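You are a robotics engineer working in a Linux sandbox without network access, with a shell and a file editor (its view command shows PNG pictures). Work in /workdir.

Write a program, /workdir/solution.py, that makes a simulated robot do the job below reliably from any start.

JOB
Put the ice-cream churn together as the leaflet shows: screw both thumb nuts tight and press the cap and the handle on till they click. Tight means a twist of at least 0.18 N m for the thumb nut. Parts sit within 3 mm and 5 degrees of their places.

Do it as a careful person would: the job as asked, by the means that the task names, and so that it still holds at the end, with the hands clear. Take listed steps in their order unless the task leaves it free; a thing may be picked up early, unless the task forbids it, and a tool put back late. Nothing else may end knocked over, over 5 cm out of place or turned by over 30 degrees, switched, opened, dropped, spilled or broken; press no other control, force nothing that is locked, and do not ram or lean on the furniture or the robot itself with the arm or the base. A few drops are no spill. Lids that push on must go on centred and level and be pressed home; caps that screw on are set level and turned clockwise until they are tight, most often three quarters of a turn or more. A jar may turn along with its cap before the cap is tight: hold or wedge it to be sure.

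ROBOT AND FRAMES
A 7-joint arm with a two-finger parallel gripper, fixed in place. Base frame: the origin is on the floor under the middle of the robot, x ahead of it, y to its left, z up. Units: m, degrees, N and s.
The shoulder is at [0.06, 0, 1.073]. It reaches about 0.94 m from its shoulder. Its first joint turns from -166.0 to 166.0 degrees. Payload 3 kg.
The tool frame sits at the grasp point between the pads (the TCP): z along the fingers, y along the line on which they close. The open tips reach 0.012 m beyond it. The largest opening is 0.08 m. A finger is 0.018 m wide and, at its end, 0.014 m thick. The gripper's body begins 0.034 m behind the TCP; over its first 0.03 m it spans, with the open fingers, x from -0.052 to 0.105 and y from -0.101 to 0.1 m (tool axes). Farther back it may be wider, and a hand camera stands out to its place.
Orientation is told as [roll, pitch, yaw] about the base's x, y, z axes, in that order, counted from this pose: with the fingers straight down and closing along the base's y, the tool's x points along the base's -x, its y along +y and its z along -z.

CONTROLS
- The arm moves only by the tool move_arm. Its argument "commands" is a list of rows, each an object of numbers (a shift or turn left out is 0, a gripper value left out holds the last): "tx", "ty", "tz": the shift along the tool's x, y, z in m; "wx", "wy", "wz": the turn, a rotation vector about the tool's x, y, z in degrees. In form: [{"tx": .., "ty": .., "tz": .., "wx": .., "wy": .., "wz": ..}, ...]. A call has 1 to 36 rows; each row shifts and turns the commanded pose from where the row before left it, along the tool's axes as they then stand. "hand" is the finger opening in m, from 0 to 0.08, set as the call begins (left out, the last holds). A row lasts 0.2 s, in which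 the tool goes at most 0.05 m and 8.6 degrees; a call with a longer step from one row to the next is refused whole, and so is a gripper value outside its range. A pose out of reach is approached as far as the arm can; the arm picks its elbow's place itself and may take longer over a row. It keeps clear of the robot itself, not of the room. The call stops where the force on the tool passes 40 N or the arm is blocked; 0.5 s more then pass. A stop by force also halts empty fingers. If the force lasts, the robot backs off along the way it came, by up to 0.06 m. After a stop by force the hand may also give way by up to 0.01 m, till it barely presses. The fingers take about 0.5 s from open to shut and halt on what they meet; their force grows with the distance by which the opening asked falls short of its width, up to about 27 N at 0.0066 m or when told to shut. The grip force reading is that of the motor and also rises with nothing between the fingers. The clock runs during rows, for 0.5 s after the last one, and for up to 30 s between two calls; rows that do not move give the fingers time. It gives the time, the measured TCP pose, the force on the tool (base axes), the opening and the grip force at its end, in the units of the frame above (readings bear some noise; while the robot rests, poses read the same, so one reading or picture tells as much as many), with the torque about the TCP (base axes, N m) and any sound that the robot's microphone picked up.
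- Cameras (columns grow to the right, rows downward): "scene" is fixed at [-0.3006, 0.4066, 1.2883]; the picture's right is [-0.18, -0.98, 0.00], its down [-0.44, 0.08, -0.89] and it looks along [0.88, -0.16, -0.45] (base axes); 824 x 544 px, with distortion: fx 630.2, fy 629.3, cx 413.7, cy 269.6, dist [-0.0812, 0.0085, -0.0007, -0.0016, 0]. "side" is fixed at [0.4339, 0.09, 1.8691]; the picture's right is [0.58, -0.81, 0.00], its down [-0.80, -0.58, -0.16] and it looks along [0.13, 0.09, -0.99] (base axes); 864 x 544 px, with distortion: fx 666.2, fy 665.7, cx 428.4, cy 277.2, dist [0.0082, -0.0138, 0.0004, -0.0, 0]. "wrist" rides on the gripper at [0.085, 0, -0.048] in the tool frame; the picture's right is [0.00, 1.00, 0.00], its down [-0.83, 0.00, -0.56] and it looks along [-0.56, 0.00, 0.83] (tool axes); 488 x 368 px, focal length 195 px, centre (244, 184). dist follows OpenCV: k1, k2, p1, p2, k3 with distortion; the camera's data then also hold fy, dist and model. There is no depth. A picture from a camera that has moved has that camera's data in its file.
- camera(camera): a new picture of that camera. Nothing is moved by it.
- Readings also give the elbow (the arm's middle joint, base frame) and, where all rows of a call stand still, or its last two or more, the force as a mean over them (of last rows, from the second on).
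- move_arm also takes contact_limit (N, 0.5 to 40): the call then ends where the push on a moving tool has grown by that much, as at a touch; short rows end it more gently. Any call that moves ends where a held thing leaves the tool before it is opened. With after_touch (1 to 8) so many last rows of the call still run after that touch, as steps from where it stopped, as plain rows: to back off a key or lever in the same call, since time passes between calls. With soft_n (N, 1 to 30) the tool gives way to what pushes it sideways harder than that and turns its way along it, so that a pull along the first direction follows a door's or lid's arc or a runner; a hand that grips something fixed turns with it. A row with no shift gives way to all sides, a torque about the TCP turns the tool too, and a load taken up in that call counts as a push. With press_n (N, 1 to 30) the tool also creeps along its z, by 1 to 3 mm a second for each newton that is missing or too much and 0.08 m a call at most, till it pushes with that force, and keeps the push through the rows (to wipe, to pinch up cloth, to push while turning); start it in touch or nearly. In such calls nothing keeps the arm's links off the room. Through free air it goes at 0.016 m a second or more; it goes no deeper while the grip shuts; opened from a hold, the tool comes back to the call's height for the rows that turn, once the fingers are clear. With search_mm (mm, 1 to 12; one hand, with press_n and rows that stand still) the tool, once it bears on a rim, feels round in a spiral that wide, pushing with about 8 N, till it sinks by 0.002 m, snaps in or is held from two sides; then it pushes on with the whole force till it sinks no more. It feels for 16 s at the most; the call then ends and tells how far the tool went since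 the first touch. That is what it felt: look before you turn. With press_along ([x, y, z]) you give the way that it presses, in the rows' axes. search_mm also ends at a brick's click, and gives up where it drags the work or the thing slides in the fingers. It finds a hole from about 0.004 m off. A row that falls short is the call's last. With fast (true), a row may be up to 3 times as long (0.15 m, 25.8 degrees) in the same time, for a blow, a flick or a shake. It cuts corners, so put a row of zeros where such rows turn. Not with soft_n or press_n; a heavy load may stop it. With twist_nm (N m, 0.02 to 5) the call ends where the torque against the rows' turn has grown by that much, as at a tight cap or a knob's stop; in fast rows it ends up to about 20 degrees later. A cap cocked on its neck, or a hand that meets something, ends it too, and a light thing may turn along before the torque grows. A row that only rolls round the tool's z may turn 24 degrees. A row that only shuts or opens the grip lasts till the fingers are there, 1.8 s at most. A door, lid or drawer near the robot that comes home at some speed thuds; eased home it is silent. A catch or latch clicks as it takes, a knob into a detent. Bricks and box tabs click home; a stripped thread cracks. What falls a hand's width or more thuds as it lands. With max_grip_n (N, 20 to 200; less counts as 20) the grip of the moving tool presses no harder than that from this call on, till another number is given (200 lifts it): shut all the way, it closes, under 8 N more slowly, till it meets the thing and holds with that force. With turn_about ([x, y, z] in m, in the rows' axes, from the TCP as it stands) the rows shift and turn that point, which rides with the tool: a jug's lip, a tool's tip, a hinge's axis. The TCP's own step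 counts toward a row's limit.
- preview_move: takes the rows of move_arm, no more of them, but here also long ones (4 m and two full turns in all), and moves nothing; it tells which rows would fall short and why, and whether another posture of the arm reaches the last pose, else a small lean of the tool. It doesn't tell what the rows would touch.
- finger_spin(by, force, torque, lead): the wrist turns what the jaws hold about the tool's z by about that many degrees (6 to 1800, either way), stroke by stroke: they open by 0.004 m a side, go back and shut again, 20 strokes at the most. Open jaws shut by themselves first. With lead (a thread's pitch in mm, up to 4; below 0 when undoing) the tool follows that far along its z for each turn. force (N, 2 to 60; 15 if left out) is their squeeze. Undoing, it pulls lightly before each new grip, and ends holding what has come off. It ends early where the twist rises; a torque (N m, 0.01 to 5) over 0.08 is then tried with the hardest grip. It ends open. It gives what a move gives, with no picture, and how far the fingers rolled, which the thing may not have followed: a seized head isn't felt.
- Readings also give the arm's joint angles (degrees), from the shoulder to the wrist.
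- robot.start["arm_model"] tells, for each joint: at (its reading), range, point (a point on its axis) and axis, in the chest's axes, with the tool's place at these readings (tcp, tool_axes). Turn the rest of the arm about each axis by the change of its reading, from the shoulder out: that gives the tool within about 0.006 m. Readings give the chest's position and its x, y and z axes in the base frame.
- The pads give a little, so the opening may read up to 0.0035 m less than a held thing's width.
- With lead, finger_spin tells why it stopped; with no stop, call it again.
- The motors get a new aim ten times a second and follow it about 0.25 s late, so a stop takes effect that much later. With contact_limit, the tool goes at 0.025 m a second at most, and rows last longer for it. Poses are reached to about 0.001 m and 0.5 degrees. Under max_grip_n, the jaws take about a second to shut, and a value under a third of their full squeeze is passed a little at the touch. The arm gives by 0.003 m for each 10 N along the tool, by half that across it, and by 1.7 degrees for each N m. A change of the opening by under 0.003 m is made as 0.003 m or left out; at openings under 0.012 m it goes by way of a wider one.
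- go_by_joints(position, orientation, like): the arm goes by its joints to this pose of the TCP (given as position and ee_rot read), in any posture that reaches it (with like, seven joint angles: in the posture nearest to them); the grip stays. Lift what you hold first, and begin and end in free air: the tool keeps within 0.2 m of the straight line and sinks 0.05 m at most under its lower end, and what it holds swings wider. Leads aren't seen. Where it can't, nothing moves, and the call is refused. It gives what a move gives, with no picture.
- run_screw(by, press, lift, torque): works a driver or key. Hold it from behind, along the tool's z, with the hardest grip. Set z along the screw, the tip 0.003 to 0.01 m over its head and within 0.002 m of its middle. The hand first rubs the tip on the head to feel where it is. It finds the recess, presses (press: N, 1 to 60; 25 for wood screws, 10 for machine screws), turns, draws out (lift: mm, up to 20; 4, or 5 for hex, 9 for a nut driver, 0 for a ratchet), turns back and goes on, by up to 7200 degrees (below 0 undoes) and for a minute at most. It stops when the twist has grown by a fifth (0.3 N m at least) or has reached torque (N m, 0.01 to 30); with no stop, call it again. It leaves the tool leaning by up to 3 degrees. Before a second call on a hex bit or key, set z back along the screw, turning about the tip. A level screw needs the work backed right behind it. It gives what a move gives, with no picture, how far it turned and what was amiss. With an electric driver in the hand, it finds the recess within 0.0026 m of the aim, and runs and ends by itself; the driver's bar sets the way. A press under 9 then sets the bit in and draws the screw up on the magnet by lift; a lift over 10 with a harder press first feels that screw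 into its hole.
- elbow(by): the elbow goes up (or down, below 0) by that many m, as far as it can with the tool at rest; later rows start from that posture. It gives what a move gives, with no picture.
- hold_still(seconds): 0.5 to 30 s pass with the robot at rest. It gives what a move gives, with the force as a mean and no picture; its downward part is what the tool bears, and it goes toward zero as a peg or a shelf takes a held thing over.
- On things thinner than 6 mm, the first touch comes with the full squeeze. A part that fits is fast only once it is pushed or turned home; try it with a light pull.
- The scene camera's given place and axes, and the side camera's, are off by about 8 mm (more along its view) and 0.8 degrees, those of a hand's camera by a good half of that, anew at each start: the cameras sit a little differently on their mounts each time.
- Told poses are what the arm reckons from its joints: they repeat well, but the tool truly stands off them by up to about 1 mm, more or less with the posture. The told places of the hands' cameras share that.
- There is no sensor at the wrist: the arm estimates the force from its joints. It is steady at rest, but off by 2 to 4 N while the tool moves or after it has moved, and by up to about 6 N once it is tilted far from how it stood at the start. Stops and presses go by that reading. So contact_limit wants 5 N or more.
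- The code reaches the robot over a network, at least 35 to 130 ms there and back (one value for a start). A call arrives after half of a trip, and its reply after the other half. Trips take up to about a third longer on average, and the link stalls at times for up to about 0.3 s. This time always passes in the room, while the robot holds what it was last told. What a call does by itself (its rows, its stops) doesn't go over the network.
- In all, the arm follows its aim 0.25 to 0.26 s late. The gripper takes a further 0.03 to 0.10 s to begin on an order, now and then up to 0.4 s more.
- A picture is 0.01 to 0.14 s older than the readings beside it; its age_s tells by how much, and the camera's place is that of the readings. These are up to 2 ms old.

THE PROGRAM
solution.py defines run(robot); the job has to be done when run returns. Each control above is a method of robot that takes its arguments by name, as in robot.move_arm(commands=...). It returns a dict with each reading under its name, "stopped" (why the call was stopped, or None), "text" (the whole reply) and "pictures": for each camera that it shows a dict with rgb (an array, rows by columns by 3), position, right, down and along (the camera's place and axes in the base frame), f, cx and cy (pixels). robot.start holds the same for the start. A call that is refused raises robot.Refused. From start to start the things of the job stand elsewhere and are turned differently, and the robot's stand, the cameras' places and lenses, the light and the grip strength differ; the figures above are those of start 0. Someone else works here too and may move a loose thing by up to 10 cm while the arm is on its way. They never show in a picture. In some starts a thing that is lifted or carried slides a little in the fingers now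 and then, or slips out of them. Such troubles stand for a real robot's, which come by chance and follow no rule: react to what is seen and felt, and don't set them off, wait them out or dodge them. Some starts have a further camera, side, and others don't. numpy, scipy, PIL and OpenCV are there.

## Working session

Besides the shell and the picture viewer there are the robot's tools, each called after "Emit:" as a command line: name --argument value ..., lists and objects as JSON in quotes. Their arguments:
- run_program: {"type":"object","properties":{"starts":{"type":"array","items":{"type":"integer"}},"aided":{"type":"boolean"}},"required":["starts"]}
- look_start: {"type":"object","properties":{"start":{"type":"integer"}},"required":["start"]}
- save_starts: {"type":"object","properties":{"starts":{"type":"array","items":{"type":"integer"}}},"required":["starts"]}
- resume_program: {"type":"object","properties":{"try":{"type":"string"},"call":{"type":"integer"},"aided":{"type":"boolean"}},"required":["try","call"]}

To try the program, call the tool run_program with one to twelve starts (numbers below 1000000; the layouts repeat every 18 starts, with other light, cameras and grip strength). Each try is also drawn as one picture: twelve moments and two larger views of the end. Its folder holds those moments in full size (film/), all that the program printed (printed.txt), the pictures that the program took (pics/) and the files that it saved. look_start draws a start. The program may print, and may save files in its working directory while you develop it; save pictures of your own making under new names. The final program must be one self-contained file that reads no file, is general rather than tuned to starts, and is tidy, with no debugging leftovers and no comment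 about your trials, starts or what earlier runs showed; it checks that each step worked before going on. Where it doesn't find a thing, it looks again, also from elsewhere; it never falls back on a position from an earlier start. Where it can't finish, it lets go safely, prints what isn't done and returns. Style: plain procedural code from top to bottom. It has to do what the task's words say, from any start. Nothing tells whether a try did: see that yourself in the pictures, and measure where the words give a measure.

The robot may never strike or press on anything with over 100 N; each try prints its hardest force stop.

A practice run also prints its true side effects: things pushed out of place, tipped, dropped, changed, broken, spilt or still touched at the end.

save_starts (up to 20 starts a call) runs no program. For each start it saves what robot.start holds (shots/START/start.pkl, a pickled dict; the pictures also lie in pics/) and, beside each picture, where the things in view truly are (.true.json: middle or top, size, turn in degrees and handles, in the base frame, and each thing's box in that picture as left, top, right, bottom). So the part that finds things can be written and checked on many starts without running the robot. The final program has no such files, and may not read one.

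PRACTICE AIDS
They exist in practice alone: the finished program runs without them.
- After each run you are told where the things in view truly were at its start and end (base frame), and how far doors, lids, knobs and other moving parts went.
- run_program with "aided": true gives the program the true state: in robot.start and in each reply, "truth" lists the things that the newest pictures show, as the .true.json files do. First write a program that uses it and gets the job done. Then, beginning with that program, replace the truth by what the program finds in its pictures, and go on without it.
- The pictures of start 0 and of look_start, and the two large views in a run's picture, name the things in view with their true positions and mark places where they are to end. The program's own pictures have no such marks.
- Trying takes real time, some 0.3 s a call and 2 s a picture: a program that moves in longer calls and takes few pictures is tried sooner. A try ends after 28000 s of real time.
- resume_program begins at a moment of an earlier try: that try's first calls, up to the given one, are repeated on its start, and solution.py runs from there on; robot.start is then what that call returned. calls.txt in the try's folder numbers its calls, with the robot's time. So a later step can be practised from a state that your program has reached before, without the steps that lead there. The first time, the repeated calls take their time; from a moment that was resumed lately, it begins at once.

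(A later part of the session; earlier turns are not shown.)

```bash
cd /workdir; cat src/a_geom.py src/b_parts.py src/c_vision.py
```

```text
"""Assemble the ice-cream churn in the leaflet's order.

Every part is measured by fitting its shape to the edges in the hand camera's pictures.
A part that lies on its side is stood up first. Each step is checked before the next one.
Poses are 4 x 4 matrices in the base frame; a part's origin is the middle of its underside.
"""
from functools import cache
from itertools import product

import cv2
import numpy as np
from numpy.linalg import inv, norm
from scipy.optimize import least_squares
from scipy.spatial import cKDTree
from scipy.spatial.distance import cdist
from scipy.spatial.transform import Rotation

MM = 0.001
X, Y, UP = np.eye(3)
FINGERS_DOWN = np.diag([-1.0, 1.0, -1.0])


class Trouble(Exception):
    """A step did not go as planned."""


# ---------------------------------------------------------------- geometry

def unit(v):
    v = np.asarray(v, float)
    return v / np.maximum(norm(v, axis=-1, keepdims=True), 1e-12)


def turn(rotvec):
    return cv2.Rodrigues(np.asarray(rotvec, float))[0]


def rotvec_of(R):
    return cv2.Rodrigues(R)[0].ravel()


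def about(axis, degrees):
    return turn(unit(axis) * np.radians(degrees))


def pose(R=np.eye(3), p=(0, 0, 0)):
    T = np.zeros((4, 4))
    T[:3, :3], T[:3, 3], T[3, 3] = R, p, 1
    return T


def shifted(T, step):
    return pose(T[:3, :3], T[:3, 3] + step)


def apply(T, points):
    return np.asarray(points) @ T[:3, :3].T + T[:3, 3]


def angle(a, b):
    return float(np.degrees(np.arccos(np.clip(unit(a) @ unit(b), -1, 1))))


def heading(v):
    return float(np.degrees(np.arctan2(v[1], v[0])))


def wrap(degrees, period=360):
    return (degrees + period / 2) % period - period / 2


def swing(a, b):
    """The shortest turn that takes direction a to direction b."""
    axis = np.cross(a, b)
    if norm(axis) < 1e-9:
        axis = np.cross(a, [0.6, 0.8, 0.01])
    return about(axis, angle(a, b))


def hand_axes(yaw, lean=0.0):
    """Tool axes with the camera looking toward yaw; a positive lean lifts the camera."""
    return about(UP, yaw) @ about(Y, lean) @ FINGERS_DOWN


# ---------------------------------------------------------------- shapes (given in mm)

def lathe(profile, x=0.0, cut=False):
    """A body of revolution from its (radius, height) corners; with cut it is a hole."""
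    corners = np.array(profile, float) * MM
    floor = corners[:, 1].min() - MM
    cells = np.round((corners - [0, floor]) * 1e4).astype(np.int32)
    grid = np.zeros(cells.max(0)[::-1] + 12, np.uint8)
    cv2.fillPoly(grid, [cells], 1)
    grid = (cv2.dilate if cut else cv2.erode)(grid, np.ones((5, 5), np.uint8))
    return dict(corners=corners, at=X * x * MM, grid=grid > 0, floor=floor, cut=cut)


def rod(radius, z0, z1, x=0.0, cut=False):
    return lathe([(0, z0), (radius, z0), (radius, z1), (0, z1)], x, cut)


def block(x0, x1, y, z0, z1, cut=False):
    return dict(low=np.array([x0, -y, z0]) * MM, high=np.array([x1, y, z1]) * MM, cut=cut)


def inside(solids, points):
    hit = np.zeros(points.shape[:-1], bool)
    for s in solids:
        if "grid" in s:
            rows, columns = s["grid"].shape
            i = np.clip((points[..., 2] - s["floor"]) * 1e4, 0, rows - 1)
            j = np.minimum(np.hypot(points[..., 0] - s["at"][0], points[..., 1]) * 1e4, columns - 1)
            here = s["grid"][i.astype(int), j.astype(int)]
        else:
            skin = (-0.2 if s["cut"] else 0.2) * MM
            here = ((points > s["low"] + skin) & (points < s["high"] - skin)).all(-1)
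        hit = hit & ~here if s["cut"] else hit | here
    return hit


def circle(radius, z, count):
    a = np.linspace(0, 2 * np.pi, count, endpoint=False)
    return np.c_[radius * np.cos(a), radius * np.sin(a), np.full(count, z)]


def lattice(low, high, gap):
    ticks = [np.linspace(a, b, int(np.ceil((b - a) / gap)) + 1) for a, b in zip(low, high)]
    return np.stack(np.meshgrid(*ticks, indexing="ij"), -1).reshape(-1, len(ticks))


def surface(solids, gap):
    """Points all over the outside of the solids."""
    points = []
    for s in solids:
        if s["cut"]:
            continue
        if "grid" in s:
            for a, b in zip(s["corners"], np.roll(s["corners"], -1, 0)):
                for r, z in np.linspace(a, b, int(norm(b - a) / gap) + 1, endpoint=False):
                    points.append(circle(r, z, int(2 * np.pi * r / gap) + 1) + s["at"])
        else:
            p = lattice(s["low"], s["high"], gap)
            points.append(p[(np.isclose(p, s["low"]) | np.isclose(p, s["high"])).any(1)])
    return np.vstack(points)


def shape(solids, gap=3, is_round=False):
    cloud = surface(solids, gap * MM)
    low, high = cloud.min(0), cloud.max(0)
    return dict(solids=solids, cloud=cloud, bulk=cloud, middle=(low + high) / 2,
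                size=norm(high - low), low=low, high=high, round=is_round)


def board(half_width, peg_x, peg_y, peg_radius, peg_height):
    """A board; its top counts as floor, so only its upper edge and its peg are obstacles."""
    part = shape([block(-half_width, half_width, 129.6, 0, 9.8)], 3)
    edge = part["cloud"][np.isclose(abs(part["cloud"]), part["high"]) @ [1, 1, 2] > 2]
    foot = np.array([peg_x, peg_y, 10]) * MM
    peg = surface([rod(peg_radius, 0, peg_height)], 3 * MM) + foot
    return dict(part, bulk=np.vstack([edge, peg]), foot=foot)


STUD_X = 98 * MM
PIN_X = 61 * MM
SHAPES = {
    "tub": shape([lathe([(0, 0), (79, 0), (86.8, 110), (75.9, 110), (68.7, 14), (0, 14)]),
                  lathe([(49, 14), (56.4, 14), (56.4, 21), (49, 21)]),
                  block(86.7, 109.2, 13.1, 71, 151.7), rod(3.9, 151.7, 177.2, 98),
                  block(-109.2, -86.7, 13.1, 71, 151.7), rod(3.9, 151.7, 177.2, -98)], 5),
    "can": shape([lathe([(0, 0), (48, 0), (48, 112), (45.4, 112), (45.4, 4), (0, 4)])], 5, True),
    "dasher": shape([rod(5.9, 0, 156), block(-3.9, 3.9, 3.9, 156, 176), rod(3.5, 176, 185),
                     block(34.7, 42.2, 2.6, 17, 93), block(-42.2, -34.7, 2.6, 17, 93)]),
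    "lid": shape([lathe([(6.5, 8), (49, 8), (49, 0), (52.4, 0), (52.4, 7.6), (51, 12), (15.9, 12),
                         (15.9, 29), (6.5, 29)])], 4, True),
    "bridge": shape([block(-112.8, 112.8, 18.8, 0, 12), rod(9.6, 0, 12, cut=True),
                     rod(4.5, 0, 12, 98, cut=True), rod(4.5, 0, 12, -98, cut=True)], 4),
    "nut": shape([lathe([(4.1, 0), (8.1, 0), (8.1, 5.4), (13.8, 5.4), (13.8, 16), (4.1, 16)])],
                 2.5, True),
    "bush": shape([lathe([(6.5, 0), (8.1, 0), (9.3, 2.5), (9.3, 10.4), (14, 10.4), (14, 21),
                          (6.5, 21)])], 2.5, True),
    "crank": shape([block(-11.8, 11.8, 11.8, 0, 18), block(11.8, 70.6, 7.8, 0, 9.6),
                    rod(4.3, 9.6, 29.6, 61), block(-4.2, 4.2, 4.2, 0, 18, cut=True)]),
    "cap": shape([lathe([(3.8, 0), (9.6, 0), (9.6, 14), (5, 17), (0, 17), (0, 10), (3.8, 10)])],
                 2.5, True),
    "handle": shape([lathe([(4.6, 0), (9.1, 0), (13.3, 37.8), (7.8, 43.8), (0, 43.8), (0, 20),
                            (4.6, 20)])], 2.5, True),
    "wide board": board(119.7, 70, -30, 4, 10),
    "narrow board": board(109.7, -45, 75, 11, 14),
    "leaflet": shape([block(-219, 219, 1, 0, 327)], 8),
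    "bench": shape([block(-600, 600, 400, -1, 0)], 100),
}


# ---------------------------------------------------------------- fitting shapes to pictures

MOUNT = {"error": np.eye(4)}


def make_view(picture, tool, width):
    """A picture with what is needed to measure in it."""
    told = pose(np.c_[picture["right"], picture["down"], picture["along"]], picture["position"])
    lab = cv2.cvtColor(picture["rgb"].astype(np.float32) / 255, cv2.COLOR_RGB2Lab)
    r, g, b = cv2.split(np.log(cv2.GaussianBlur(np.float32(picture["rgb"]), (0, 0), 0.6) + 8))
    view = dict(told=told, tool=tool, width=width, rgb=picture["rgb"], f=picture["f"],
                tints=np.dstack([r - g, b - g, g]),
                centre=np.array([picture["cx"], picture["cy"]]) - 0.5,
                lab=cv2.GaussianBlur(lab * np.float32([2, 2.5, 2.5]), (0, 0), 0.5))
    return mounted(view)


def mounted(view):
    """Set the view's camera on its measured mount, and mask the hand in the picture."""
    view["T"] = view["told"] @ MOUNT["error"]
    free = np.ones(view["rgb"].shape[:2], np.uint8)
    for low, high in hand_boxes(view["width"])[:FINGER_BOXES + 1]:
        corners = lattice(low - MM, high + MM, 1.0)
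        corners[:, 2] = np.maximum(corners[:, 2], -0.045)
        outline = cv2.convexHull(np.int32(project(view, apply(view["tool"], corners))))
        cv2.fillConvexPoly(free, outline, 0)
    view["free"] = free > 0
    return view


def project(view, points):
    local = (points - view["T"][:3, 3]) @ view["T"][:3, :3]
    return local[..., :2] / np.maximum(local[..., 2:], 5 * MM) * view["f"] + view["centre"]


def rays(view, pixels):
    flat = (np.asarray(pixels, float) - view["centre"]) / view["f"]
    return unit(np.c_[flat, np.ones(len(flat))] @ view["T"][:3, :3].T)


def in_sight(view, pixels):
    rows, columns = view["free"].shape
    ok = (pixels > 3).all(-1) & (pixels[..., 0] < columns - 4) & (pixels[..., 1] < rows - 4)
    ok[ok] = view["free"][pixels[ok][:, 1].astype(int), pixels[ok][:, 0].astype(int)]
    return ok


def sample(image, pixels, border=cv2.BORDER_REPLICATE):
    return cv2.remap(image, pixels.astype(np.float32), None, cv2.INTER_CUBIC, borderMode=border)


def contour(solids, eye, gap):
    """Points and directions along the solids' creases, and their outlines as seen from eye."""
    points, directions, lines = [], [], []
    for s in solids:
        if "grid" in s:
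            ex, ey, ez = eye - s["at"]
            for (r0, z0), (r1, z1) in zip(s["corners"], np.roll(s["corners"], -1, 0)):
                if r0 > 0:
                    ring = circle(r0, z0, max(8, int(2 * np.pi * r0 / gap)))
                    points.append(ring + s["at"])
                    directions.append(np.c_[-ring[:, 1], ring[:, 0], 0 * ring[:, 2]] / r0)
                if z0 == z1 or r0 + r1 == 0 or s["cut"]:
                    continue
                graze = (r0 + (r1 - r0) * (ez - z0) / (z1 - z0)) / (np.hypot(ex, ey) + 1e-9)
                for side in (1, -1) if abs(graze) < 1 else ():
                    a = np.arctan2(ey, ex) + side * np.arccos(graze)
                    out = np.array([np.cos(a), np.sin(a), 0])
                    lines.append((s["at"] + r0 * out + z0 * UP, s["at"] + r1 * out + z1 * UP))
        else:
            for k in range(3):
                for bits in range(8):
                    upper = np.array([bits & 1, bits & 2, bits & 4], bool)
                    if not upper[k]:
                        a = np.where(upper, s["high"], s["low"])
                        lines.append((a, np.where(np.arange(3) == k, s["high"], a)))
    for a, b in lines:
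        n = int(norm(b - a) / gap + 0.5)
        points.append(a + np.outer((np.arange(n) + 0.5) / max(n, 1), b - a))
        directions.append(np.tile(unit(b - a), (n, 1)))
    return np.vstack(points), np.vstack(directions)


def hidden(kind, T, points, eye):
    """Which points the part at T hides from the eye."""
    part = SHAPES[kind]
    points, eye = apply(inv(T), points) - part["middle"], apply(inv(T), eye) - part["middle"]
    way = unit(eye - points)
    nearest = -(points * way).sum(1)
    half = np.sqrt(np.maximum(part["size"] ** 2 / 4 - (points ** 2).sum(1) + nearest ** 2, 0))
    first, last = np.maximum(nearest - half, 0), nearest + half
    near = last > first
    steps = np.linspace(first[near], last[near], int(min(part["size"] / MM, 130)), axis=1)
    result = np.zeros(len(points), bool)
    result[near] = inside(part["solids"], (points + part["middle"])[near, None]
                          + way[near, None] * steps[..., None]).any(1)
    return result


def seen_edges(kind, T, view, others):
    """The part's edge points that the view shows, in the part's own frame."""
    eye = view["T"][:3, 3]
    distance = norm(eye - apply(T, SHAPES[kind]["middle"]))
    gap = max(2.5 * distance / view["f"], SHAPES[kind]["size"] / 70)
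    points, directions = contour(SHAPES[kind]["solids"], apply(inv(T), eye), gap)
    world = apply(T, points)
    ok = in_sight(view, project(view, world))
    for other, where in [(kind, T), *others]:
        ok[ok] = ~hidden(other, where, world[ok], eye)
    return points[ok], directions[ok]


def find_edges(view, points, directions, T, span):
    """For each edge point: how far across it the picture's edge lies, and how clear that is."""
    world = apply(T, points)
    pixels = project(view, world)
    along = unit(project(view, world + 0.1 * MM * directions @ T[:3, :3].T) - pixels)
    across = np.c_[along[:, 1], -along[:, 0]]
    ticks = np.arange(-span - 1.5, span + 1.51, 0.5)
    line = pixels[:, None] + ticks[:, None] * across[:, None]
    colours = sum(sample(view["lab"], line + k * along[:, None]) for k in (-1, 0, 1)) / 3
    slope = norm(colours[:, 2:] - colours[:, :-2], axis=2)
    before, here, after, ticks = slope[:, :-2], slope[:, 1:-1], slope[:, 2:], ticks[2:-2]
    clear = (here >= after) * (here > before) * (here > 2.5) * here / (here + 10)
    best = np.arange(len(here)), (clear * np.exp(-0.5 * (ticks / (0.6 * span)) ** 2)).argmax(1)
    bend = np.minimum(before[best] - 2 * here[best] + after[best], -1e-6)
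    offset = (ticks[best[1]] + 0.25 * (before[best] - after[best]) / bend) * (clear[best] > 0)
    local = (world - view["T"][:3, 3]) @ view["T"][:3, :3]
    gain = np.c_[across, -(across * local[:, :2]).sum(1) / local[:, 2]] * view["f"] / local[:, 2:]
    return world, gain @ view["T"][:3, :3].T, offset, clear[best]


def robust_step(J, offset, weight, span, damping, bias=0.0):
    step = np.zeros(J.shape[1])
    for _ in range(4):
        k = weight / (1 + ((offset - J @ step) / (0.25 * span)) ** 2)
        step = np.linalg.solve(J.T @ (k[:, None] * J) + np.diag(damping), J.T @ (k * offset) - bias)
    return step


ANY_WAY = np.eye(6)
UPRIGHT = np.eye(6)[[0, 1, 2, 5]]
SLIDING = np.eye(6)[[0, 1, 5]]


def fit(kind, T, views, spans=(6, 4, 2.5, 1.5, 1.5), freedom=ANY_WAY, others=(), along=None):
    """Move the part's pose till its edges lie on those in the views; gives pose and score.

    The rows of freedom are the shifts and turns (about the part's middle) that are allowed.
    With along, the score counts the edges by how well they show a shift in that direction.
    """
    damping = freedom ** 2 @ [1e4, 1e4, 1e4, 2, 2, 2]
    for span in spans:
        edges = [(view, *seen_edges(kind, T, view, others)) for view in views]
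        edges = [e for e in edges if len(e[1])]
        if sum(len(e[1]) for e in edges) < 12:
            return T, 0.0
        for _ in range(3):
            found = [find_edges(*e, T, span) for e in edges]
            world, gain, offset, weight = map(np.concatenate, zip(*found))
            middle = apply(T, SHAPES[kind]["middle"])
            J = np.c_[gain, np.cross(world - middle, gain)] @ freedom.T
            step = robust_step(J, offset, weight, span, damping) @ freedom
            R = turn(step[3:])
            T = pose(R, middle + step[:3] - R @ middle) @ T
    telling = None if along is None else abs(gain @ along) + 1
    return T, float(np.average(weight * np.exp(-0.5 * (offset / 0.7) ** 2), weights=telling))


# ---------------------------------------------------------------- the camera's mount

def matched_features(views):
    """Pairs of pixels that show the same spot in two views."""
    sift = cv2.SIFT_create(contrastThreshold=0.015, enable_precise_upscale=True)
    features = []
    for view in views:
        mask = cv2.erode(np.uint8(view["free"]), np.ones((41, 41), np.uint8))
        keys, codes = sift.detectAndCompute(cv2.cvtColor(view["rgb"], cv2.COLOR_RGB2GRAY), mask)
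        if len(keys) > 10:
            features.append((view, np.array([k.pt for k in keys]), codes))
    pairs = []
    for i, (a, spots_a, codes_a) in enumerate(features):
        for b, spots_b, codes_b in features[:i]:
            good = [m for m, n in cv2.BFMatcher().knnMatch(codes_a, codes_b, k=2)
                    if m.distance < 0.72 * n.distance]
            if len(good) > 5 and norm(a["T"][:3, 3] - b["T"][:3, 3]) > 0.03:
                pairs.append((a, b, spots_a[[m.queryIdx for m in good]],
                              spots_b[[m.trainIdx for m in good]]))
    return pairs


def ray_gaps(a, b, spots_a, spots_b):
    """By how many pixels the rays through matched spots miss each other."""
    u, v, base = rays(a, spots_a), rays(b, spots_b), unit(b["T"][:3, 3] - a["T"][:3, 3])
    scale = np.hypot(norm(np.cross(base, u), axis=1), norm(np.cross(base, v), axis=1))
    return a["f"] * (np.cross(u, v) @ base) / scale


def mount_from_features(views, pairs):
    def gaps(x):
        MOUNT["error"] = pose(turn(x[3:]), x[:3])
        for view in views:
            view["T"] = view["told"] @ MOUNT["error"]
        return np.concatenate([ray_gaps(*pair) for pair in pairs])

    x = np.zeros(6)
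    for scale in (3.0, 1.0, 0.3):
        x = least_squares(gaps, x, loss="cauchy", f_scale=scale, x_scale=[MM] * 3 + [3 * MM] * 3).x
    return int((abs(gaps(x)) < 0.7).sum())


def mount_from_tub(views, T):
    """Refine the mount and the tub's pose together; gives that pose."""
    for span in (3, 2, 1.5, 1.5, 1.5):
        blocks = []
        for view in views:
            points, directions = seen_edges("tub", T, view, ())
            if len(points):
                world, gain, offset, weight = find_edges(view, points, directions, T, span)
                R, eye = view["T"][:3, :3], view["T"][:3, 3]
                J = np.c_[gain, np.cross(world - T[:3, 3], gain)[:, 2],
                          -gain @ R, -np.cross(world - eye, gain) @ R]
                blocks.append((J, offset, weight))
        step = robust_step(*map(np.concatenate, zip(*blocks)), span, np.full(10, 100.0))
        T = pose(turn(UP * step[3]) @ T[:3, :3], T[:3, 3] + step[:3])
        MOUNT["error"] = MOUNT["error"] @ pose(turn(step[7:]), step[4:7])
        for view in views:
            mounted(view)
    return T
```

```bash
cd /workdir; cat src/d_arm.py src/e_clear.py src/f_travel.py
```

```text
# ---------------------------------------------------------------- the arm

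ARM = {}
NOW = {}
HEARD = []


def note(reply):
    R = Rotation.from_euler("xyz", reply["ee_rot"], degrees=True).as_matrix() @ FINGERS_DOWN
    NOW.update(tool=pose(R, reply["position"]), joints=np.array(reply["joint angles"]),
               width=reply["gripper_width"], reply=reply)
    HEARD.extend(line for line in reply["text"].splitlines() if line.startswith("heard"))
    return reply


def learn_arm(start):
    model = start["arm_model"]
    chest = pose(np.array(start["chest axes"]).T, start["chest position"])
    ARM.update(at=np.array(model["at"]), range=np.array(model["range"]),
               point=apply(chest, model["point"]), axis=unit(model["axis"]) @ chest[:3, :3].T,
               tool=chest @ pose(np.array(model["tool_axes"]).T, model["tcp"]))
    note(start)


def forward(joints):
    """The tool's pose, and a point and the axis of each joint."""
    T, points, axes = np.eye(4), [], []
    for p, a, change in zip(ARM["point"], ARM["axis"], np.radians(joints - ARM["at"])):
        R = turn(a * change)
        points.append(apply(T, p))
        axes.append(T[:3, :3] @ a)
        T = T @ pose(R, p - R @ p)
    return T @ ARM["tool"], np.array(points), np.array(axes)


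def solve(T, joints, settle=0.0):
    """Joint angles near the given ones that reach T, or None; settle draws the elbow upward."""
    q = np.array(joints, float)
    low, high = ARM["range"].T
    for i in range(50):
        F, points, axes = forward(q)
        error = np.hstack([T[:3, 3] - F[:3, 3], 0.3 * rotvec_of(T[:3, :3] @ F[:3, :3].T)])
        J = np.hstack([np.cross(axes, F[:3, 3] - points), 0.3 * axes]).T
        back = J.T @ inv(J @ J.T + 1e-4 * np.eye(6))
        pull = -np.radians(q) * [0, 0, settle, 0, 0, 0, 0] * (i < 20)
        step = np.degrees(back @ error + pull - back @ J @ pull)
        q = np.clip(q + step * min(1, 20 / max(abs(step).max(), 1e-9)), low + 6, high - 6)
        if abs(step).max() < 0.05:
            break
    return q if norm(error) < 1 * MM else None


def bearing(point):
    return heading(point - ARM["point"][0])


def strain(joints):
    """How awkward a posture is; 0 for an easy one."""
    low, high = ARM["range"].T
    ends = np.maximum(20 - np.minimum(joints - low, high - joints), 0).sum()
    elbow = 3 * max(joints[3] - 152, 0) + max(55 - joints[3], 0) + max(abs(joints[2]) - 15, 0)
    wrist = max(abs(joints[4]) - 50, 0) + max(25 - joints[5], 0)
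    return (ends + elbow + wrist) / 20


def roll_for(T):
    """Roughly the angle of the last joint at the tool pose T."""
    middle = ARM["range"][6].mean()
    return middle + wrap(bearing(T[:3, 3]) - (heading(T[:3, 1]) - 90) - middle)


def reach_left(T):
    """By how much the stretched arm would reach beyond the wrist's place at the tool pose T."""
    shoulder, elbow, wrist = ARM["point"][[1, 3, 5]]
    a, b = apply(inv(T), shoulder), apply(inv(ARM["tool"]), wrist)
    distance = np.hypot(norm(a[:2]) - norm(b[:2]), a[2] - b[2])
    return norm(elbow - shoulder) + norm(wrist - elbow) - distance


def posture(T):
    """An elbow-up posture for the tool pose T, or None."""
    if reach_left(T) < 0:
        return None
    roll, middle = roll_for(T), ARM["range"][6].mean()
    rolls = [roll, 2 * middle - roll] if abs(roll - middle) > 120 else [roll]
    found = [solve(T, [bearing(T[:3, 3]), 20, 0, 110, 0, 50, r], settle=0.5) for r in rolls]
    return min((q for q in found if q is not None), key=strain, default=None)


def rows_to(T, step=0.04, degrees=8.0):
    """Rows for a straight way from the tool's pose to T; each makes up for the last's rounding."""
    start = reached = NOW["tool"]
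    spin = rotvec_of(start[:3, :3].T @ T[:3, :3])
    shift = T[:3, 3] - start[:3, 3]
    count = int(max(1, np.ceil(norm(shift) / step), np.ceil(np.degrees(norm(spin)) / degrees)))
    rows = []
    for k in np.arange(1, count + 1) / count:
        rest = inv(reached) @ pose(start[:3, :3] @ turn(spin * k), start[:3, 3] + shift * k)
        t = rest[:3, 3].round(4)
        w = np.degrees(rotvec_of(rest[:3, :3])).round(1)
        reached = reached @ pose(turn(np.radians(w)), t)
        rows.append(dict(zip(("tx", "ty", "tz", "wx", "wy", "wz"), [*t.tolist(), *w.tolist()])))
    return rows


def move(robot, T, step=0.04, degrees=8.0, **options):
    """Go straight to T; tells whether the way was free."""
    rows = rows_to(T, step, degrees)
    for i in range(0, len(rows), 36):
        if note(robot.move_arm(commands=rows[i:i + 36], **options))["stopped"]:
            return False
    return True


def by_joints(robot, T, joints):
    """Go to T by the joints, or where that is refused, by straight pieces along the same way."""
    rpy = Rotation.from_matrix(T[:3, :3] @ FINGERS_DOWN).as_euler("xyz", degrees=True)
    try:
        reply = robot.go_by_joints(position=T[:3, 3].tolist(), orientation=rpy.tolist(),
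                                   like=joints.tolist())
        return not note(reply)["stopped"]
    except robot.Refused:
        log("  REFUSED joints", NOW["joints"] / 1000, joints / 1000)  #D
        way = [forward(q)[0] for q in np.linspace(NOW["joints"], joints, 6)[1:-1]]
        return all(move(robot, tool) for tool in way + [T])



# ---------------------------------------------------------------- keeping clear

WORLD = {}
HELD = {}
ROOM = {"table": 0.74, "walls": []}
FINGER_BOXES = 6
CORNERS = lattice([0, 0, 0], [1, 1, 1], 1.0)
BOARDS = ("wide board", "narrow board")
SMALL = ("nut", "bush", "cap", "handle")

# the forearm as balls: how far along it from the wrist, how far aside, and the radius
FOREARM = MM * np.array([(0, -12, 53), (0, 15, 53), (0, 45, 53), (0, 75, 53), (-40, 80, 48),
                         (-80, 78, 46), (-120, 72, 48), (-160, 60, 52), (-200, 40, 58),
                         (-250, 10, 62), (-310, 0, 62)])


def kind_of(name):
    return name.rstrip(" 12")


def cloud_of(name, T=None):
    return apply(WORLD[name] if T is None else T, SHAPES[kind_of(name)]["bulk"])


def middle_of(name):
    return apply(WORLD[name], SHAPES[kind_of(name)]["middle"])


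def obstacles(*skipped):
    """Points on everything but the skipped things and what the hand holds."""
    return np.vstack([cloud_of(name) for name in WORLD if name not in skipped and name not in HELD])


def near(points, centre, reach):
    return points[(points - centre) ** 2 @ np.ones(3) < reach ** 2]


@cache
def hand_boxes(width):
    """The hand as boxes in the tool frame: fingers, palm, and what is mounted behind it."""
    w = width / MM / 2
    finger = [(9, w, w + 14, -9, 12), (10, w + 7, w + 21, -22, -9), (11, w + 12, w + 27, -35, -22)]
    boxes = [((-x, y0, z0), (x, y1, z1)) for x, y0, y1, z0, z1 in finger]
    boxes += [((-x, -y1, z0), (x, -y0, z1)) for x, y0, y1, z0, z1 in finger]
    boxes += [((-23, -103, -60), (23, 103, -35)), ((-32, -104, -112), (32, 116, -60)),
              ((-53, -25, -88), (-23, 25, -46)), ((72, -17, -92), (112, 17, -46)),
              ((23, -10, -105), (75, 10, -70)), ((-46, -80, -165), (75, 46, -108))]
    return np.array(boxes) * MM


def floor_under(points, margin=MM):
    """The height of the table or the board under each point."""
    height = np.full(points.shape[:-1], ROOM["table"])
    for board in BOARDS:
        if board in WORLD:
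            top = SHAPES[board]["high"]
            over = (abs(apply(inv(WORLD[board]), points)[..., :2]) < top[:2] + margin).all(-1)
            height[over] = ROOM["table"] + top[2]
    return height


def room_gap(points):
    """How far each point is from the floor under it and from the walls."""
    gap = points[..., 2] - floor_under(points)
    for spot, outward in ROOM["walls"]:
        gap = np.minimum(gap, (points - spot) @ outward - 10 * MM)
    return gap


def box_gaps(boxes, T, points):
    """The distance from each box (given in the frame T) to the nearest point, up to 3 cm."""
    local = T[:3, :3].T @ (points - T[:3, 3]).T
    low, high = np.float32(boxes[:, 0, :, None]), np.float32(boxes[:, 1, :, None])
    close = (local > low.min(0) - 0.03) & (local < high.max(0) + 0.03)
    local = np.float32(local.compress(close[0] & close[1] & close[2], 1))
    squares = np.maximum(abs(local - (low + high) / 2) - (high - low) / 2, 0) ** 2
    return np.sqrt((squares[:, 0] + squares[:, 1] + squares[:, 2]).min(1, initial=0.03 ** 2))


def hand_gap(tool, width, points, first=0):
    """The room round the hand (from its first box on); behind the fingers 3 mm don't count."""
    boxes = hand_boxes(width)
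    corners = boxes[:, :1] + CORNERS * (boxes[:, 1:] - boxes[:, :1])
    gaps = room_gap(apply(tool, corners)).min(1)
    if gaps[first:].min() > 0:
        gaps = np.minimum(gaps, box_gaps(boxes, tool, points))
    gaps[FINGER_BOXES:] -= 3 * MM
    return gaps[first:].min()


def part_gap(name, T, points):
    """The room round the named part at T."""
    part = SHAPES[kind_of(name)]
    local = apply(inv(T), near(points, apply(T, part["middle"]), part["size"] / 2 + 0.03))
    if part["round"]:
        local[:, 0], local[:, 1] = np.hypot(local[:, 0], local[:, 1]), 0
    return min(box_gaps(np.array([[part["low"], part["high"]]]), np.eye(4), local)[0],
               room_gap(apply(T, part["cloud"][::5])).min())


def arm_gap(joints, points):
    """The room round the forearm and the wrist."""
    _, origins, axes = forward(joints)
    wrist = np.linspace(origins[5], origins[6] - 0.11 * axes[6], 4)[1:]
    centres = np.vstack([origins[5] + FOREARM[:, :2] @ axes[4:6], wrist, origins[3]])
    points = points[points[:, 2] > centres[:, 2].min() - 0.1]
    gaps = np.minimum(cdist(points[::2], centres).min(0, initial=1.0), room_gap(centres))
    return (gaps - [*FOREARM[:, 2], 0.053, 0.053, 0.053, 0.07]).min()


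def between(A, B, gap=0.01):
    """Poses along the straight way from A to B."""
    spin = rotvec_of(A[:3, :3].T @ B[:3, :3])
    shift = B[:3, 3] - A[:3, 3]
    shares = np.linspace(0, 1, int((norm(shift) + 0.12 * norm(spin)) / gap) + 2)
    return [pose(A[:3, :3] @ turn(spin * k), A[:3, 3] + k * shift) for k in shares]


def way_gap(tools, points):
    """The least room round the hand and its load at the tool poses."""
    return min([hand_gap(T, NOW["width"], points) for T in tools]
               + [part_gap(name, T @ grip, points) for T in tools for name, grip in HELD.items()])


# ---------------------------------------------------------------- getting about and looking

EYE = np.array([0.085, 0, -0.048])


def back(tool, distance):
    return shifted(tool, -distance * tool[:3, 2])


def joint_way_is_clear(start, end, points):
    steps = np.linspace(start, end, int(abs(end - start).max() / 3) + 3)
    for joints in steps[np.argsort(abs(np.linspace(-1, 1, len(steps))))]:
        if way_gap([forward(joints)[0]], points) < 0.02 or arm_gap(joints, points) < 0.015:
            return False
    return True


def exits(tool):
    """(cost, pose) of the places over the tool's where a way across the bench may begin or end."""
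    toward = unit((ROOM["middle"] - tool[:3, 3]) * [1, 1, 0])
    slants = [UP, UP + toward / 2, UP + toward, -tool[:3, 2], *circle(0.7, 1, 6)]
    return [(0, tool)] + [(lift * norm(slant) + 0.05 * norm(slant[:2]), shifted(tool, lift * slant))
                          for lift in (0.04, 0.08, 0.13, 0.2, 0.28, 0.38) for slant in slants]


def travel(robot, goal):
    """Bring the tool to goal: straight where that is free, else up, across and down."""
    points, here = obstacles(), NOW["tool"]
    joints = posture(goal)
    if joints is None or way_gap([goal], points) < 2 * MM:
        raise Trouble("a pose is out of reach")
    if abs(joints - NOW["joints"]).max() < 25 and way_gap(between(here, goal), points) > 0.01:
        return go(robot, goal)
    ends = exits(here), exits(goal)

    @cache
    def joints_at(side, index):
        tool, T = ends[side][0][1], ends[side][index][1]
        least = min(way_gap([tool], points) - MM, 5 * MM)
        if way_gap([T], points) < 0.02 or way_gap(between(tool, T, 0.015), points) < least:
            return None
        return posture(T) if side else solve(T, NOW["joints"])

    pairs = product(range(len(ends[0])), repeat=2)
    for i, j in sorted(pairs, key=lambda pair: ends[0][pair[0]][0] + ends[1][pair[1]][0]):
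        start, end = joints_at(0, i), joints_at(1, j)
        if start is not None and end is not None and joint_way_is_clear(start, end, points):
            if i:
                go(robot, ends[0][i][1])
            if not by_joints(robot, ends[1][j][1], end):
                raise Trouble("the arm was stopped on its way")
            return go(robot, goal)
    raise Trouble("no free way was found")


def go(robot, goal, step=0.03, **options):
    """Go straight to goal; a stop before it is a trouble."""
    if not move(robot, goal, step, **options) and norm((NOW["tool"] - goal)[:3, 3]) > 1.5 * MM:
        raise Trouble("the hand was stopped: %s" % NOW["reply"]["stopped"])


def set_hand(robot, width):
    note(robot.move_arm(commands=[{}], hand=float(width)))


def snap(robot):
    note(robot.hold_still(seconds=0.5))
    picture = robot.camera(camera="wrist")["pictures"]["wrist"]
    return make_view(picture, NOW["tool"], NOW["width"])


def arm_effort(joints, points):
    """How awkward a posture is among the obstacles; infinite where it won't do."""
    if joints is None or not 30 < joints[3] < 163:
        return np.inf
    gap = arm_gap(joints, points)
    return strain(joints) + max(0.025 - gap, 0) * 200 if gap > 9 * MM else np.inf


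def screened(eye, point, points):
    """Whether any of the points stands between the eye and the point."""
    way = unit(eye - point)
    along = (points - point) @ way
    across = norm(points - point - np.outer(along, way), axis=1)
    return bool(((along > 0.02) & (along < norm(eye - point)) & (across < 0.012)).any())


def look_at(robot, point, distance, earlier=(), subject=""):
    """A view of the point from a free pose, and from another side than the earlier views."""
    points, screens = obstacles(), obstacles(subject)
    sides = [unit(view["T"][:3, 3] - point) for view in earlier]
    options = []
    for more in (0, 0.04, 0.09, 0.16):
        for lean in (0, -15, 15, 30, 45):
            for yaw in range(0, 360, 30):
                tool = back(pose(hand_axes(yaw, lean), point), distance + more)
                side = apply(tool, EYE) - point
                alike = sum(max(50 - angle(side, other), 0) for other in sides)
                turning = abs(wrap(yaw + 90 - heading(NOW["tool"][:3, 1])))
                options.append((20 * more + abs(lean) / 30 + alike / 10 + turning / 200, tool))
    best, least = None, np.inf
    for cost, tool in sorted(options, key=lambda option: option[0]):
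        if cost >= least:
            break
        if way_gap([tool], points) > 0.02:
            cost += arm_effort(posture(tool), points)
            cost += 4 * screened(apply(tool, EYE), point, screens)
            if cost < least:
                best, least = tool, cost
    if best is None:
        raise Trouble("there is no place to look from")
    travel(robot, best)
    return snap(robot)


def neighbours(name, T):
    """The things that may hide the named one at T, as (kind, pose)."""
    middle = apply(T, SHAPES[kind_of(name)]["middle"])
    return [(kind_of(other), WORLD[other]) for other in WORLD
            if other not in (name, "leaflet", *BOARDS, *HELD)
            and norm(middle_of(other) - middle) < 0.04 + 1.2 * SHAPES[kind_of(other)]["size"]]
```

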